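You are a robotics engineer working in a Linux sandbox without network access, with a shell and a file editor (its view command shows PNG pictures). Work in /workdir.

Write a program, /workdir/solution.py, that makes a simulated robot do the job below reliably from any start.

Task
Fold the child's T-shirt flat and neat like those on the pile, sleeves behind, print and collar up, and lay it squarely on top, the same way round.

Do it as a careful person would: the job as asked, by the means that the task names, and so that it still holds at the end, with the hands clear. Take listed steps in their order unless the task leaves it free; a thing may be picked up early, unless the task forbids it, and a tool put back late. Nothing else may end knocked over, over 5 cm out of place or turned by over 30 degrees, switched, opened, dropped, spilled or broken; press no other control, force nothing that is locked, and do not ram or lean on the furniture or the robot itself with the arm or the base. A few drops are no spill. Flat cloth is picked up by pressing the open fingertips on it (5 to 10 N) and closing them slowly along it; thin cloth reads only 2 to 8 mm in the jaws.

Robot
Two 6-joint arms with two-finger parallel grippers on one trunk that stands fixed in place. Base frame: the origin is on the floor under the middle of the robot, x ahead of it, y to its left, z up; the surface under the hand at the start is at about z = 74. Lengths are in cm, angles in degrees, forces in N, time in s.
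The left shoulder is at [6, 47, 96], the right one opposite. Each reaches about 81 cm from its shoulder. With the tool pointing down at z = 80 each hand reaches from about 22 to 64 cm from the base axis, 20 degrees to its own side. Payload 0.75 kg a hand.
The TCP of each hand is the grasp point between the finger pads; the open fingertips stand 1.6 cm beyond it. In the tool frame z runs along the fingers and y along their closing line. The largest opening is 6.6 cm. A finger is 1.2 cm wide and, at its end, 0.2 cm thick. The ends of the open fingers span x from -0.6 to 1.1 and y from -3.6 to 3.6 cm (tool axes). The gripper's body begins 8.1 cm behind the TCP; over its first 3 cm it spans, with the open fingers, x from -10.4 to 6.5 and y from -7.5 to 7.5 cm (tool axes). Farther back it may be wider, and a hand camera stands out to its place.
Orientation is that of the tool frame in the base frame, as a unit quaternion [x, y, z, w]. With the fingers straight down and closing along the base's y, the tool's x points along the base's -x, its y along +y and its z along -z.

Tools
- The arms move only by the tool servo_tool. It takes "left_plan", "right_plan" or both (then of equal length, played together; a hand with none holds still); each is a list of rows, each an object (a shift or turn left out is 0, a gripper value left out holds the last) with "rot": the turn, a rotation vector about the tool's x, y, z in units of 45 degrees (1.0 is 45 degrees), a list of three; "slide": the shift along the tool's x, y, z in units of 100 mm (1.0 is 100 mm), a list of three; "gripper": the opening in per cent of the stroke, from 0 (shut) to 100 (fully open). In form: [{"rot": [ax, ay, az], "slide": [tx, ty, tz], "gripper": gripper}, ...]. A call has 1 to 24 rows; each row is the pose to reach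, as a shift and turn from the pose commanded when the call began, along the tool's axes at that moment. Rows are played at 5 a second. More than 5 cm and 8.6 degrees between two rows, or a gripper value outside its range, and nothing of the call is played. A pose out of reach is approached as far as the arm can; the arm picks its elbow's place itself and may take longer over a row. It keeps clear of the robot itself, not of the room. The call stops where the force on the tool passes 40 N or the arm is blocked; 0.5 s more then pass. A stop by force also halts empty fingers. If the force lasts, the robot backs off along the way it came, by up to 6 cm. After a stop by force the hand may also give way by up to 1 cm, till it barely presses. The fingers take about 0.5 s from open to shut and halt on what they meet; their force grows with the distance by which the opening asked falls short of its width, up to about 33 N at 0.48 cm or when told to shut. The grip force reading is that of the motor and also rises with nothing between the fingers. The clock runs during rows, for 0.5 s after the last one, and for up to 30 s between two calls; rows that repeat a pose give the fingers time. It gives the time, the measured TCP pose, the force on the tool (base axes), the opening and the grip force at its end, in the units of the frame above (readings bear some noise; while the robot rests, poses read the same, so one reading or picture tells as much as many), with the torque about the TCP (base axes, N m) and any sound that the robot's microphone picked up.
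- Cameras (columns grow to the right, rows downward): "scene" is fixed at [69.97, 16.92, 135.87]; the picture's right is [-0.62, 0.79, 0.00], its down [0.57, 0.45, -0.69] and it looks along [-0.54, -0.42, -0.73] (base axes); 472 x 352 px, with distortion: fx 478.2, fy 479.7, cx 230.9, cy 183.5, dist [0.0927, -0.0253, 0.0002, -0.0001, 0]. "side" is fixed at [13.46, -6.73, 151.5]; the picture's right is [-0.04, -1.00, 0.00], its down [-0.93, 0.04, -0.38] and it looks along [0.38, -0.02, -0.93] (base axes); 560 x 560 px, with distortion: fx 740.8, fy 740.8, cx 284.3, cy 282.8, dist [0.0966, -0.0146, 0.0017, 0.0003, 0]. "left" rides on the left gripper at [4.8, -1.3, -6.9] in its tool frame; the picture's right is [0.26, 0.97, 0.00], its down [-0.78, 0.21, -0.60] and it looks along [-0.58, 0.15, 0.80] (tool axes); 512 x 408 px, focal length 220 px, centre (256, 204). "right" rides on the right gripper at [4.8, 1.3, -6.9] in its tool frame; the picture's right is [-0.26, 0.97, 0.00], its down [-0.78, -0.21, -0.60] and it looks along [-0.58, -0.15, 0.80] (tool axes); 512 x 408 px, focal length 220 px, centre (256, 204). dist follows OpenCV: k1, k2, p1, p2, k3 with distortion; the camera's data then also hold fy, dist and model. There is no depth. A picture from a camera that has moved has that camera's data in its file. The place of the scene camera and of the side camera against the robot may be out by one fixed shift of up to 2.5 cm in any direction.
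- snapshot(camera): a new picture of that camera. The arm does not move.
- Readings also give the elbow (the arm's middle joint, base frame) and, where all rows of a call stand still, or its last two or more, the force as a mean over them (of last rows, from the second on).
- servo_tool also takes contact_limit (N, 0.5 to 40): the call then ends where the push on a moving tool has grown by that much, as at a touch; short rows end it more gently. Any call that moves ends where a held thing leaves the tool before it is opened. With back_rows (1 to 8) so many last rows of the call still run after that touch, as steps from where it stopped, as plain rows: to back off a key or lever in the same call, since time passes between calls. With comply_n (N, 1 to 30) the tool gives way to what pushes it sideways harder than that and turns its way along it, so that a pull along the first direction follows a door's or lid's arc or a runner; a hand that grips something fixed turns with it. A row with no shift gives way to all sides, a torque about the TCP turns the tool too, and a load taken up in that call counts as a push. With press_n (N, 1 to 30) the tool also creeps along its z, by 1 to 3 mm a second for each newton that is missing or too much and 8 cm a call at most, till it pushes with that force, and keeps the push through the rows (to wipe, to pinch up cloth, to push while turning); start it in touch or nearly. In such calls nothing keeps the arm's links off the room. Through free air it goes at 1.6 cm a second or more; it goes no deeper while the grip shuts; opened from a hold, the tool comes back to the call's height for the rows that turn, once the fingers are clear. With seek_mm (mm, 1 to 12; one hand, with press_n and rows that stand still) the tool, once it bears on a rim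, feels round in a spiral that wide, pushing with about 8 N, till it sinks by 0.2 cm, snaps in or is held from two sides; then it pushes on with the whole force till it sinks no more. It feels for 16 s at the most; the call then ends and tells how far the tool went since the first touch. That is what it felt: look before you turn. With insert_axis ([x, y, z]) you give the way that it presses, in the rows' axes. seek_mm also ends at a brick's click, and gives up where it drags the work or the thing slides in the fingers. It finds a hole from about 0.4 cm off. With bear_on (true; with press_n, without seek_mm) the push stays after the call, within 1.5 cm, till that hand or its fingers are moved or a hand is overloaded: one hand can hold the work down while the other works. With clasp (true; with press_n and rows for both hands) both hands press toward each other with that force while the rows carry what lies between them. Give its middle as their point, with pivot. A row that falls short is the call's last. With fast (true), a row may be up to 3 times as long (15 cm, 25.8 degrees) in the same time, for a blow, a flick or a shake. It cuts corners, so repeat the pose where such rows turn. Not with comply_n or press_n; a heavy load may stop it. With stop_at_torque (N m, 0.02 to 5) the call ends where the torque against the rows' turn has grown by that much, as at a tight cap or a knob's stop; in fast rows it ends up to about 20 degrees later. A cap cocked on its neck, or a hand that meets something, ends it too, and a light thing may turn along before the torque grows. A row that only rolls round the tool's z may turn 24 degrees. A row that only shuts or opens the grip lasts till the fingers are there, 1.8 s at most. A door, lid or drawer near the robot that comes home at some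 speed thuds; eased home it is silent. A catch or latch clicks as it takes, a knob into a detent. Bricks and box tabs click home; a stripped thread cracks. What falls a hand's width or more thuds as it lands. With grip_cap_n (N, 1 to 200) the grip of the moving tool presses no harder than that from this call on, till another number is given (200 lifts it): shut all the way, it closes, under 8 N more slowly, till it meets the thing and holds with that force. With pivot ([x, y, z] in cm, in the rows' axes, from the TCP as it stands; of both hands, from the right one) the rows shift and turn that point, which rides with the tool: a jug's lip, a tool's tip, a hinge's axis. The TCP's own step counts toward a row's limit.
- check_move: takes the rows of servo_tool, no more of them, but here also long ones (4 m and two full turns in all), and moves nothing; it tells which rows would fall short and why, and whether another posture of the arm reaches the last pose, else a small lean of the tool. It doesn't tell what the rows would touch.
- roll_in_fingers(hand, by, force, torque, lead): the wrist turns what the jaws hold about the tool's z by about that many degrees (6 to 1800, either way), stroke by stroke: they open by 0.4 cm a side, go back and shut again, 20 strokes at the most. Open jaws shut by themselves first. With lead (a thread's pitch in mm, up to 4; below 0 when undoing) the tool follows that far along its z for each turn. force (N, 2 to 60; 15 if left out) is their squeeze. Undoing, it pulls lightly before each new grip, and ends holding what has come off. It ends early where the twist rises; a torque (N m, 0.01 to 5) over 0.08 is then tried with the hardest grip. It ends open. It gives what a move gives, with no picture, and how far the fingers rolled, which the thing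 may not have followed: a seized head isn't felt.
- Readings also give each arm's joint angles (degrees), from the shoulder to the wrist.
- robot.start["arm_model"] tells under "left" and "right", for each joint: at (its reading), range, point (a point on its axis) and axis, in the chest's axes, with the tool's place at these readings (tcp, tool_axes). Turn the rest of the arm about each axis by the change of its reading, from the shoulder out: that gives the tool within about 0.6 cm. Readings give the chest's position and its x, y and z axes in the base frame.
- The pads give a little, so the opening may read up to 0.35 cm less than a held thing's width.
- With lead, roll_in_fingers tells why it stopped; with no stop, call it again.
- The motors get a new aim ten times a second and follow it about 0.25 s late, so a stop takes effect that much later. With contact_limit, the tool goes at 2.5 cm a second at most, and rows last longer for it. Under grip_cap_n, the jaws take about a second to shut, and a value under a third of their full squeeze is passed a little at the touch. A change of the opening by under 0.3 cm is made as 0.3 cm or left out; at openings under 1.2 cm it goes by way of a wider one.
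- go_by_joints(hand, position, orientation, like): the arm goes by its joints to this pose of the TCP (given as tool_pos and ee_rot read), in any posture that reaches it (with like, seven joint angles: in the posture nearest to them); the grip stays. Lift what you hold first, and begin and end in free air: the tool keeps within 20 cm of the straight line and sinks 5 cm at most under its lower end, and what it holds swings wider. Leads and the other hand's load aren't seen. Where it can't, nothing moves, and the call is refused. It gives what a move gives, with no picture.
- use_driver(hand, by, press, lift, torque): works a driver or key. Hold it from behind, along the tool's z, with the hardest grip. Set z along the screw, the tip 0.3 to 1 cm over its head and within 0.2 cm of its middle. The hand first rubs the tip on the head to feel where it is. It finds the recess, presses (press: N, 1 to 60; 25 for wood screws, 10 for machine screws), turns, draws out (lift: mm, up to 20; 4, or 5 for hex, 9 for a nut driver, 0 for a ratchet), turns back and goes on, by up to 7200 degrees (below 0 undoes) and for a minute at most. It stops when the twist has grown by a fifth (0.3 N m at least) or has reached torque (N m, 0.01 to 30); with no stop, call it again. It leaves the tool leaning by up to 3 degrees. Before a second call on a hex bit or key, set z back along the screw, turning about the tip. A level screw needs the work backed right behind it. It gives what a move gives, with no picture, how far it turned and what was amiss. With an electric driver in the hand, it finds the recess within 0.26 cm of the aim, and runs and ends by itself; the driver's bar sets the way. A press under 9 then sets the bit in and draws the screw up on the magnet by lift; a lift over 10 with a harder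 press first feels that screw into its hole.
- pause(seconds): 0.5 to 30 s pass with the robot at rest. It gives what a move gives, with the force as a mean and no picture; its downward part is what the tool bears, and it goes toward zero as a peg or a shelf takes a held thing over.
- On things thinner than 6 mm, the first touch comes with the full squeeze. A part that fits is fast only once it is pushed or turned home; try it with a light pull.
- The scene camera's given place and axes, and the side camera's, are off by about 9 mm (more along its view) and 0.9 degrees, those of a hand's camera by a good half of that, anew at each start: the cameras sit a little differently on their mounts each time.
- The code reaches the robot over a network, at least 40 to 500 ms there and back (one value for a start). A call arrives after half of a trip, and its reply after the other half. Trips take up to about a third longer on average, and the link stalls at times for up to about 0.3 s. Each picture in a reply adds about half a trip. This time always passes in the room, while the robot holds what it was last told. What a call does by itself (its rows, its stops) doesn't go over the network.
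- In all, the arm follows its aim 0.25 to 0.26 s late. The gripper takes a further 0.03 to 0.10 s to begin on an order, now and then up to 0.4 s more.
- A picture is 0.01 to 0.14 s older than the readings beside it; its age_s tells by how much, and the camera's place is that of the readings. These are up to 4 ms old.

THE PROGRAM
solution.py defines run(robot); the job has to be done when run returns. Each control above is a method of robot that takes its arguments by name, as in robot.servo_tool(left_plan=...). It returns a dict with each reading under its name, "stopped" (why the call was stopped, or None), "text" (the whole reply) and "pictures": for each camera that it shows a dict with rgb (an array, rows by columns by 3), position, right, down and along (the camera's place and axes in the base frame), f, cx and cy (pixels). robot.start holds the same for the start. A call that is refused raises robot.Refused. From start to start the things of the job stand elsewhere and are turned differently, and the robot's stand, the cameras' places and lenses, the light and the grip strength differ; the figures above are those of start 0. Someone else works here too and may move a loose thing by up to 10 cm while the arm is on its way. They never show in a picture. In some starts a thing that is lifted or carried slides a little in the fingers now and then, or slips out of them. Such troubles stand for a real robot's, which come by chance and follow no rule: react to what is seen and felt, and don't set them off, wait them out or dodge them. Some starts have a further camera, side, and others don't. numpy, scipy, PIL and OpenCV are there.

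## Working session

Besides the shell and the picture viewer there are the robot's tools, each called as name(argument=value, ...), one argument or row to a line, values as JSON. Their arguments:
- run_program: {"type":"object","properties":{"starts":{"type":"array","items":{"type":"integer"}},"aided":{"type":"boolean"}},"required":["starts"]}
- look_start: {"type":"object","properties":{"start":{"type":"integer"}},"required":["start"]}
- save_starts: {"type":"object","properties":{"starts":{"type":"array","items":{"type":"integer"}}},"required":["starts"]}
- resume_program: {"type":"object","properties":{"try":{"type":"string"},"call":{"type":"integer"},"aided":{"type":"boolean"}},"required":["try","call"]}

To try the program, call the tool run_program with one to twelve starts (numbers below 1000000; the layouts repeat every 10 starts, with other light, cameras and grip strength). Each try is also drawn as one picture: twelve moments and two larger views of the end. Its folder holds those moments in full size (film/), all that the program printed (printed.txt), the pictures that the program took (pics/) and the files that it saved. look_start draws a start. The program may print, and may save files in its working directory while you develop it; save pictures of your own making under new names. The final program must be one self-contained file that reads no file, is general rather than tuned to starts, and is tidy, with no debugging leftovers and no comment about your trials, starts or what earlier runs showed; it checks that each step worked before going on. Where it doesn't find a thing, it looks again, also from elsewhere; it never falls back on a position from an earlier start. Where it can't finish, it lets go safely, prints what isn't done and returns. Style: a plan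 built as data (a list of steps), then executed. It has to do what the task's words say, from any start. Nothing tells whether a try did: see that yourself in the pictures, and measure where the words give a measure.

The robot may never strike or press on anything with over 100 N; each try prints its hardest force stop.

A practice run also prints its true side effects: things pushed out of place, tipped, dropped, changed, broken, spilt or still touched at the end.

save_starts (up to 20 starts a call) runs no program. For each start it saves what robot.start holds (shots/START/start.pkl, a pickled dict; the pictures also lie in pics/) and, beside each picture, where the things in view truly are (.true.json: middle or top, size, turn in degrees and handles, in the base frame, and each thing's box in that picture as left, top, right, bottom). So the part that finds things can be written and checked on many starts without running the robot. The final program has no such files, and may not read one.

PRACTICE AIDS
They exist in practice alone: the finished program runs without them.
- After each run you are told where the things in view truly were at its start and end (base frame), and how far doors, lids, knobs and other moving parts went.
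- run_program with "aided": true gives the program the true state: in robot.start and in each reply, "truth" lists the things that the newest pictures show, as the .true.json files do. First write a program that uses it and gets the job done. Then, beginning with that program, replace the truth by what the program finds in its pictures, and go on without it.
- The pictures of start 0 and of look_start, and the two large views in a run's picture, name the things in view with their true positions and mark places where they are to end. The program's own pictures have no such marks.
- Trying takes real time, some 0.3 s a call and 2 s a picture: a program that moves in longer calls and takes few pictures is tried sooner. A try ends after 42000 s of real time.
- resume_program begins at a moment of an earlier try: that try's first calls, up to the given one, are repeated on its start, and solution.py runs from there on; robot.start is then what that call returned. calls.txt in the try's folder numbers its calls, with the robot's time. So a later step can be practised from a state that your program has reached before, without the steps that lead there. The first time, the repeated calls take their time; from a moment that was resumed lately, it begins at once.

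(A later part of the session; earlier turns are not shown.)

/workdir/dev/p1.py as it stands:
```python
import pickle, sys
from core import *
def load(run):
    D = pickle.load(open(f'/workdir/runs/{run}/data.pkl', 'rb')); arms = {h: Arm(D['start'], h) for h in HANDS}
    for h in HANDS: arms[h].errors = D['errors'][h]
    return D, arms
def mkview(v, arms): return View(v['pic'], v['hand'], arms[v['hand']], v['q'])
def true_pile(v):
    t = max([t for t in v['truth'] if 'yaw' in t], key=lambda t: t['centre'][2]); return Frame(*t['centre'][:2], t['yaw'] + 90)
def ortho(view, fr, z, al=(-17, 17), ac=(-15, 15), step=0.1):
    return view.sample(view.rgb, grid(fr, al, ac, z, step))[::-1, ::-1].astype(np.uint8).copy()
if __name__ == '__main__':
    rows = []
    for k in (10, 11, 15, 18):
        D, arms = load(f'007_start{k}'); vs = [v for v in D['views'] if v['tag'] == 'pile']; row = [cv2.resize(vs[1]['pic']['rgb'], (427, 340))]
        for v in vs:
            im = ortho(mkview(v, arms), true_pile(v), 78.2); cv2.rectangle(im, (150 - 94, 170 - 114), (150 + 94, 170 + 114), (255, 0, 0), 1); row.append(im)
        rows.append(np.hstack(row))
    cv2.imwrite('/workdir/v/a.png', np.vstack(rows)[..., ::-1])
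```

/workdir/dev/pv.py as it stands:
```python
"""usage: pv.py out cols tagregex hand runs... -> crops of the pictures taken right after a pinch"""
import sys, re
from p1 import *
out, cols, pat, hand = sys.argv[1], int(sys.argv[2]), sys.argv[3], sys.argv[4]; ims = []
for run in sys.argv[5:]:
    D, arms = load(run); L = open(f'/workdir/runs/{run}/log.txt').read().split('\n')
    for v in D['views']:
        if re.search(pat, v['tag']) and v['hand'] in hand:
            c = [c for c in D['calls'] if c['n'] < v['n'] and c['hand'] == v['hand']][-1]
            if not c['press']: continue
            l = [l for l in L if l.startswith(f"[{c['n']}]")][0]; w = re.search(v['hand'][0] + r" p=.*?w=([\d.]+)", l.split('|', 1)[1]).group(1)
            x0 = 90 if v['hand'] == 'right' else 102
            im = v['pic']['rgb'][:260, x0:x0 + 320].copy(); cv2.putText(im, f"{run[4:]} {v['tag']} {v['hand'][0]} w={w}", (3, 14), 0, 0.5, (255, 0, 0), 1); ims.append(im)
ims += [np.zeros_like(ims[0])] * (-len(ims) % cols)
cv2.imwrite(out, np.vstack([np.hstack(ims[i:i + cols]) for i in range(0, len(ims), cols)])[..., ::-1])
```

View /workdir/v/a.png

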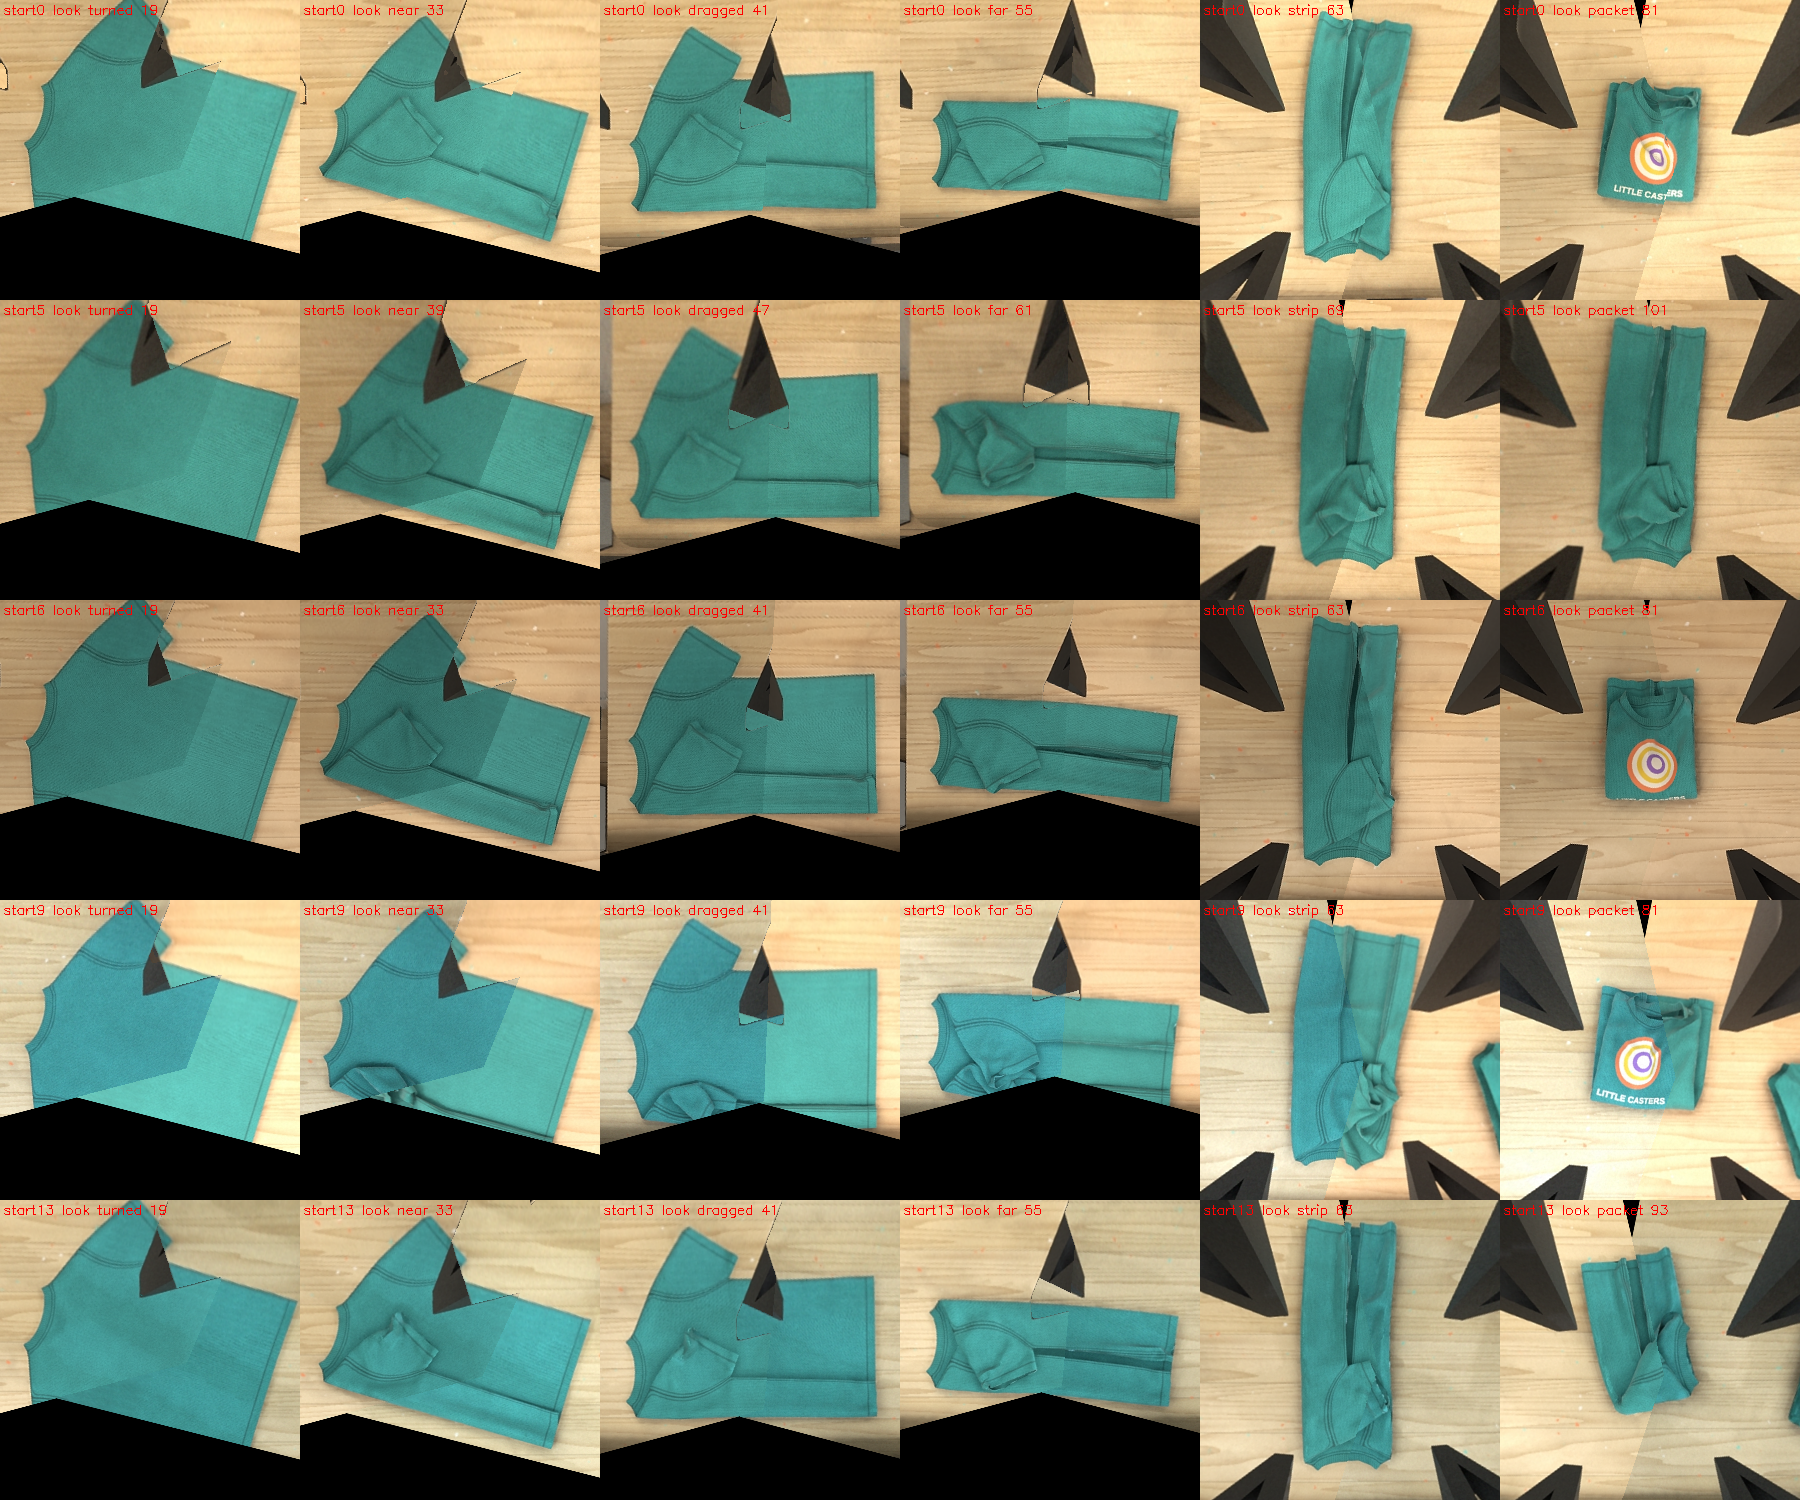

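View /workdir/start0/pics/000_scene.png

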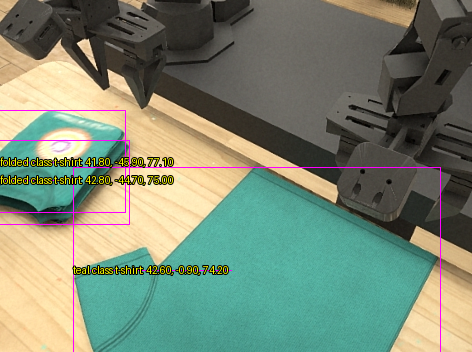

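```bash
cd /workdir/dev; python3 pv.py ../v/a.png 6 'half' 'left right' 008_start0 008_start5 008_start6 008_start9 008_start13 008_start7; for k in 0 5 9 13 7; do echo start $k; grep -E "^\[[0-9]+\] half|PINCH half|LOOK strip" ../runs/008_start$k/log.txt | cut -c1-230 | head -12; done
```

```text
start 0
LOOK strip (49.4, 0.4) heading 176.7 [6.76 6.99 9.78 8.51] n 206 share 0.72 out [-1.39  1.77] TRUE corners [[69.3, 1.7], [68.4, -3.8], [37.7, 8.1], [36.7, -5.1]] neck [28.1, 1.2, 74.2] top 76.7 open 0.47
[65] half t=101.9 real=6 | l p=[29.5 9.4 81.6] e=[ 0.2 -0.6 1.2] re=[-0.7 -0.4 0.1] F=[-0.2, -0.5, 3.7] w=5.36 g=0.2 | r p=[27.7 -5.9 82. ] e=[-0.7 -0.6 1.6] re=[ 0.2 -0.6 -0.1] F=[-1.5, -1.6, 3.8] w=5.31 g=0.0
[66] half t=103.0 real=3 | l p=[29.4 9.5 77.5] e=[ 0.2 -0.6 1.1] re=[-0.6 -0.3 -0.2] F=[-0.6, -1.4, 3.9] w=5.36 g=0.0 | r p=[27.8 -5.8 78.2] e=[-0.6 -0.6 1.8] re=[ 0.2 -0.8 0.1] F=[1.2, 2.3, 5.4] w=5.31 g=0.1
[67] half t=104.0 real=21 | l p=[29.2 10.1 74.8] e=[-0. 0.1 0. ] re=[-0.5 -0.6 -0.1] F=[0.4, -2.4, 4.8] w=5.36 g=0.1 | r p=[28.2 -5.7 74.9] e=[-0.2 -0.4 0.2] re=[-0.3 -0.5 0.6] F=[-9.0, -16.4, 21.3] w=5.35 g=1.3
[68] half t=106.7 real=121 press | l p=[31.7 9.3 74.5] e=[-0.2 -0.1 0.1] re=[-0.8 -0.5 -0.5] F=[-6.0, 7.5, 11.5] w=0.27 g=33.1 | r p=[30.5 -5.1 74.6] e=[-0.6 -0.1 0.1] re=[-0.2 -0.3 0.8] F=[-11.6, -14.8, 15.9] w=0.48 g=4.7
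PINCH half 0 {'left': (0.27, 'tilt', 9.6), 'right': (0.48, 'tilt', 8.7)}
[71] half t=109.9 real=100 | l p=[33.7 9.8 94.5] e=[-0.2 0.2 -0.5] re=[ 0.7 1. -0.4] F=[1.8, -1.7, -5.7] w=0.24 g=33.1 | r p=[32. -5.9 95. ] e=[-1. -0.6 -0. ] re=[-1.2 0.8 0.4] F=[0.8, 1.4, -7.6] w=0.17 g=33.0
[75] half t=113.5 real=97 | l p=[58.4 6.4 77.2] e=[-0.7 -0.6 0.8] re=[-0.1 0.8 -0.4] F=[-14.6, 9.6, 3.6] w=0.24 g=32.7 | r p=[55.1 -8.7 77.9] e=[-1. -0.9 1.5] re=[-0.6 0.3 0.4] F=[-16.4, -10.0, 3.4] w=0.17 g=32.8
[76] half t=114.6 real=37 | l p=[59.2 6.9 76.4] e=[ 0.2 0. -0. ] re=[-0.2 0.6 -0.2] F=[-13.1, 8.4, 4.6] w=0.24 g=32.8 | r p=[56.1 -7.8 76.4] e=[ 0.1 -0. 0. ] re=[-0.3 -0.2 0.3] F=[-19.1, -13.7, 3.2] w=0.17 g=32.9
[79] half t=117.4 real=66 | l p=[63.6 6.2 81.3] e=[ 0.2 0.2 -2.1] re=[ 0.2 1.3 -0.2] F=[18.7, -13.5, -5.9] w=3.0 g=0.0 | r p=[60.4 -8.8 81.4] e=[-0.1 -0.1 -2. ] re=[-1. 1.5 -0.3] F=[7.8, 5.2, -6.9] w=3.01 g=0.0
start 5
LOOK strip (48.9, 0.2) heading 177.6 [9.98 9.3  7.63 7.  ] n 202 share 0.78 out [-1.57  0.48] TRUE corners [[69.5, -2.8], [69.6, -5.0], [37.0, 6.3], [36.5, -6.5]] neck [28.3, -0.1, 74.2] top 77.5 open 0.48
[71] half t=103.5 real=5 | l p=[28.8 7.3 81.5] e=[ 0.2 -0.3 1.1] re=[-0.9 -0.3 0.1] F=[1.1, -1.3, 4.1] w=5.36 g=0.1 | r p=[27.6 -8.3 82. ] e=[-0.4 -0.6 1.6] re=[ 0.1 -0.6 0.1] F=[0.8, 1.2, 5.0] w=5.4 g=0.1
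[72] half t=104.5 real=2 | l p=[28.9 7.1 77.5] e=[ 0.3 -0.5 1.1] re=[-0.9 -0.3 -0.1] F=[1.7, -1.3, 4.1] w=5.36 g=0.1 | r p=[27.7 -8.2 78.2] e=[-0.3 -0.5 1.7] re=[ 0.1 -0.7 -0. ] F=[0.8, 1.8, 4.1] w=5.4 g=0.1
[73] half t=105.4 real=15 | l p=[28.6 7.6 74.9] e=[ 0. -0. 0.2] re=[-1. -0.3 -0.3] F=[0.5, 0.3, 12.0] w=5.38 g=0.0 | r p=[27.5 -8.2 74.3] e=[-0.5 -0.5 -0.4] re=[-0.5 0.1 0.2] F=[-4.7, -7.1, 8.3] w=5.42 g=0.0
[74] half t=108.0 real=103 press | l p=[30.8 7. 74.6] e=[-0.4 0. 0.2] re=[-0.9 -0.2 -0.1] F=[-6.1, 7.2, 11.4] w=0.0 g=25.6 | r p=[30.4 -7.4 74.1] e=[-0.3 0. -0.3] re=[ 0.5 -0.4 0. ] F=[-5.1, -7.9, 10.4] w=0.0 g=22.9
PINCH half 0 {'left': (0.0, 'tilt', 9.2), 'right': (0.0, 'tilt', 8.9)}
[77] half t=109.2 real=46 | l p=[30.9 7.3 77.1] e=[-0.3 0.3 -0.4] re=[ 0.6 0.6 -0.1] F=[0.7, -0.3, -7.7] w=0.0 g=26.7 | r p=[30.1 -8. 77.4] e=[-0.5 -0.6 -0.1] re=[-0.4 -0.1 0.2] F=[4.9, 6.6, -8.0] w=0.0 g=22.5
[78] half t=110.0 real=6 | l p=[28.6 7.6 77.6] e=[0. 0. 0.] re=[0.5 0.7 0.1] F=[5.4, -10.5, -6.4] w=5.38 g=0.0 | r p=[27.5 -8.2 77.6] e=[-0.5 -0.5 0.1] re=[-0.8 0.2 0.2] F=[5.3, 8.5, -5.8] w=5.42 g=0.0
[79] half t=110.8 real=2 | l p=[28.9 7.3 77.6] e=[ 0.2 -0.3 1.1] re=[-0.7 -0.1 -0.1] F=[2.1, -3.6, 1.6] w=5.38 g=0.1 | r p=[27.7 -8.1 77.6] e=[-0.3 -0.3 1.1] re=[ 0.2 -0.6 0.1] F=[1.1, 1.8, 4.2] w=5.42 g=0.1
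[80] half t=111.7 real=13 | l p=[28.8 7.5 75.1] e=[ 0.1 -0.1 0.2] re=[-0.9 -0.2 -0. ] F=[1.3, -0.7, 7.5] w=5.38 g=0.1 | r p=[27.7 -8.2 74.5] e=[-0.3 -0.4 -0.4] re=[-0.5 -0.4 0.2] F=[-4.3, -6.9, 5.2] w=5.42 g=0.4
[81] half t=114.3 real=81 press | l p=[31. 6.8 74.6] e=[-0.2 -0.2 0.1] re=[-0.7 -0.2 -0.1] F=[-6.7, 8.4, 9.7] w=0.0 g=24.6 | r p=[30.6 -7.1 74.2] e=[-0.1 0.3 -0.4] re=[ 0.6 -0.8 0.1] F=[-5.6, -6.2, 11.9] w=0.0 g=24.2
PINCH half 1 {'left': (0.0, 'tilt', 11.7), 'right': (0.0, 'tilt', 11.6)}
start 9
LOOK strip (48.5, 0.6) heading 175.9 [13.63  9.92  8.34  6.94] n 202 share 0.76 out [-2.21  0.34] TRUE corners [[69.6, -1.7], [67.9, -10.9], [39.5, -8.6], [36.7, -7.0]] neck [28.0, 0.6, 74.2] top 77.3 open 0.54
[65] half t=107.7 real=5 | l p=[29. 8.2 81.5] e=[ 0.2 -0.1 1. ] re=[-0.2 -0.6 0.3] F=[0.5, -1.3, 4.0] w=6.59 g=0.0 | r p=[27.8 -7.3 82.3] e=[ 0. -0.2 1.8] re=[ 0.5 -0.6 0.2] F=[0.7, 1.2, 3.5] w=6.59 g=0.1
[66] half t=108.9 real=3 | l p=[29. 8.2 77.4] e=[ 0.1 -0.1 0.9] re=[-0.2 -0.5 0. ] F=[0.8, 0.1, 4.5] w=6.59 g=0.1 | r p=[27.8 -7.2 78.3] e=[ 0. -0. 1.8] re=[ 0.4 -0.4 0.4] F=[0.0, 0.8, 3.3] w=6.59 g=0.0
[67] half t=110.0 real=12 | l p=[29. 8.2 74.8] e=[ 0.1 -0.1 -0. ] re=[-0.3 -0.4 0. ] F=[0.1, -0.9, 4.0] w=6.59 g=0.2 | r p=[27.8 -7.2 74.9] e=[ 0. -0. 0.1] re=[ 0.3 -0.6 0.2] F=[-0.9, -3.3, 10.0] w=6.59 g=0.0
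[68] half t=112.7 real=88 press | l p=[32. 7.2 74.1] e=[ 0.1 -0.3 -0.4] re=[-0.7 -1.3 -0.3] F=[-6.2, 7.6, 10.1] w=0.31 g=23.8 | r p=[30.5 -6.6 74.6] e=[-0.4 0.3 0.1] re=[ 0.8 -0.6 0.4] F=[-5.6, -7.6, 10.1] w=0.55 g=6.3
PINCH half 0 {'left': (0.31, 'tilt', 10.3), 'right': (0.55, 'tilt', 9.0)}
[71] half t=116.5 real=139 | l p=[33.6 7.8 94.2] e=[-0.3 0.1 -0.8] re=[ 1.1 0.3 -0.3] F=[1.1, -2.1, -7.0] w=0.31 g=24.0 | r p=[32.4 -7.4 94.4] e=[-0.5 -0.1 -0.6] re=[-0.7 1. 0.5] F=[1.0, 0.2, -6.0] w=0.51 g=6.1
[75] half t=120.7 real=115 | l p=[54.9 4.7 77.3] e=[-0.2 -0.1 0.9] re=[ 0.4 -0.2 -0.3] F=[-8.2, 6.2, 3.5] w=0.31 g=23.8 | r p=[ 54.5 -10. 77. ] e=[-0.4 0.2 0.6] re=[ 0. 0.2 -0.1] F=[-14.6, -9.3, 4.2] w=0.51 g=5.8
[76] half t=121.8 real=48 | l p=[54.9 4.8 76.2] e=[-0.1 0. -0.2] re=[ 0.5 -0.2 -0.4] F=[-12.8, 9.0, 4.5] w=0.31 g=24.3 | r p=[ 55. -10.1 76.5] e=[0.1 0.1 0.1] re=[ 0.3 -0.1 -0.2] F=[-17.0, -10.3, 4.6] w=0.51 g=6.7
[79] half t=125.0 real=87 | l p=[59.5 4.8 81.4] e=[-0.1 0.1 -2. ] re=[0.9 0.9 0.1] F=[19.3, -11.8, -5.4] w=2.96 g=0.1 | r p=[ 59.3 -10.2 81.6] e=[-0.1 0.1 -1.8] re=[-0.2 1.3 0.2] F=[21.5, 12.6, -5.2] w=3.04 g=0.0
start 13
LOOK strip (48.7, 1.6) heading 179.6 [8.03 8.02 8.09 8.1 ] n 201 share 0.95 out [-0.76  0.51] TRUE corners [[70.2, 1.1], [69.9, -1.6], [37.1, 7.9], [37.0, -6.2]] neck [28.0, 1.3, 74.2] top 77.0 open 0.48
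[65] half t=102.4 real=5 | l p=[28.2 8.5 81.5] e=[ 0.3 -0.2 1.1] re=[-0.5 -0.3 0.6] F=[0.3, -1.9, 4.6] w=4.9 g=0.1 | r p=[27.4 -5.7 82.1] e=[-0.4 -0.5 1.7] re=[ 0.1 -0.3 -0.2] F=[1.2, 1.6, 3.9] w=4.88 g=0.1
[66] half t=103.5 real=2 | l p=[28.1 8.4 77.4] e=[ 0.2 -0.3 1. ] re=[-0.5 -0.2 -0. ] F=[1.4, -1.4, 4.0] w=4.9 g=0.1 | r p=[27.4 -5.5 78.1] e=[-0.4 -0.3 1.7] re=[ 0.3 -0.3 -0.3] F=[1.6, 1.5, 4.9] w=4.88 g=0.0
[67] half t=104.5 real=15 | l p=[28. 8.6 74.7] e=[ 0.1 -0. 0. ] re=[-0.7 -0.5 -0.1] F=[0.7, -1.9, 4.1] w=4.9 g=0.0 | r p=[27.4 -5.5 74.7] e=[-0.4 -0.3 0. ] re=[-0.2 0. 0.3] F=[-6.8, -12.9, 13.8] w=4.92 g=1.6
[68] half t=107.2 real=89 press | l p=[30.2 7.9 74.2] e=[-0. -0.3 -0.2] re=[-0.8 -0.6 -0.3] F=[-5.6, 6.2, 11.3] w=0.0 g=22.1 | r p=[30. -4.3 74.6] e=[-0.2 0.4 0.1] re=[ 1. -0.6 0.4] F=[-6.7, -7.2, 10.3] w=0.15 g=28.3
PINCH half 0 {'left': (0.0, 'tilt', 9.6), 'right': (0.15, 'tilt', 9.2)}
[71] half t=108.7 real=50 | l p=[30.1 8.7 77. ] e=[-0.1 0.4 -0.5] re=[1.3 0.4 0.1] F=[-0.8, 0.4, -8.2] w=0.0 g=21.8
[72] half t=110.0 real=71 | l p=[28. 8.7 77.4] e=[ 0.1 0.1 -0.1] re=[0.7 0.3 0. ] F=[5.5, -10.5, -5.9] w=4.84 g=0.1
[73] half t=110.9 real=45 | l p=[28.2 8.4 77.4] e=[ 0.3 -0.3 0.9] re=[-0.6 -0.4 0.1] F=[1.8, -1.3, 3.1] w=4.84 g=0.1
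[74] half t=112.0 real=47 | l p=[28.1 8.7 74.9] e=[0.2 0. 0.1] re=[-0.5 -0.3 0.4] F=[1.4, -1.2, 5.1] w=4.84 g=0.0
[75] half t=114.6 real=102 press | l p=[30.2 7.9 74.1] e=[-0.1 -0.4 -0.4] re=[-0.6 -0.6 -0.2] F=[-5.9, 6.4, 12.7] w=0.0 g=20.0
PINCH half 1 {'left': (0.0, 'tilt', 12.1)}
start 7
LOOK strip (47.8, 0.6) heading 176.8 [15.   17.21  8.67  7.33] n 207 share 0.74 out [-1.52  0.35] TRUE corners [[68.8, 0.5], [67.4, -16.0], [38.5, -12.4], [35.7, -7.3]] neck [27.2, 1.0, 74.2] top 77.6 open 0.67
[65] half t=92.6 real=5 | l p=[27.5 4.1 81.6] e=[ 0.1 -0.3 1.2] re=[-0.2 -0.4 0.4] F=[0.5, -1.4, 5.0] w=5.56 g=0.0 | r p=[ 26.4 -10.9 82.1] e=[-0.1 -0.1 1.7] re=[ 0.8 -0.6 -0.1] F=[1.0, 1.9, 4.6] w=5.42 g=0.1
[66] half t=93.6 real=2 | l p=[27.4 4.3 77.4] e=[ 0.1 -0.2 1. ] re=[-0.1 -0.4 -0.3] F=[1.0, -1.7, 5.0] w=5.56 g=0.1 | r p=[ 26.3 -10.8 78.1] e=[-0.2 0.1 1.7] re=[ 0.8 -0.4 0.1] F=[1.1, 1.7, 4.2] w=5.42 g=0.0
[67] half t=95.4 real=36 | l p=[27.4 4.4 75. ] e=[ 0. -0. 0.3] re=[ 0. -0.5 -0.4] F=[-2.2, 1.9, 12.3] w=5.36 g=1.4 | r p=[ 26.4 -10.8 74.8] e=[-0.1 0.1 0.1] re=[ 1. -0.2 0.1] F=[0.4, -0.4, 8.3] w=5.44 g=0.3
[68] half t=98.0 real=72 press | l p=[30. 3.9 74.6] e=[0. 0.1 0.2] re=[-0.3 -0.8 -0. ] F=[-3.6, 7.3, 7.9] w=0.2 g=15.3 | r p=[ 28.7 -11. 74.4] e=[-0.4 -0.4 -0.1] re=[ 0.5 -0. 0.3] F=[-9.7, -14.0, 15.4] w=0.0 g=16.9
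PINCH half 0 {'left': (0.2, 'tilt', 9.7), 'right': (0.0, 'tilt', 8.5)}
[71] half t=99.3 real=31 | r p=[ 28.6 -11.1 77.7] e=[-0.6 -0.5 0.2] re=[-0.3 0.4 0.1] F=[0.2, 1.3, -7.7] w=0.0 g=17.3
[72] half t=100.5 real=45 | r p=[ 26.2 -11.1 78.1] e=[-0.4 -0.2 0.5] re=[-0.1 0.3 0.1] F=[6.4, 8.3, -6.5] w=5.38 g=0.1
[73] half t=101.3 real=28 | r p=[ 26.4 -10.8 78. ] e=[-0.2 0. 1.5] re=[ 0.9 -0.4 -0. ] F=[2.2, 1.3, 5.5] w=5.38 g=0.0
[74] half t=102.1 real=31 | r p=[ 26.4 -10.8 76.9] e=[-0.1 0. 2.1] re=[ 0.8 -0.4 -0.1] F=[1.4, 0.8, 4.9] w=5.38 g=0.1
[75] half t=102.8 real=33 press | r p=[ 26.3 -10.9 76.7] e=[-2.8 -0.4 2.2] re=[ 0.6 -0.4 -0. ] F=[-0.4, 0.2, 5.5] w=5.38 g=0.1
PINCH half 1 {'right': (5.38, 'tilt', 11.2)}
```

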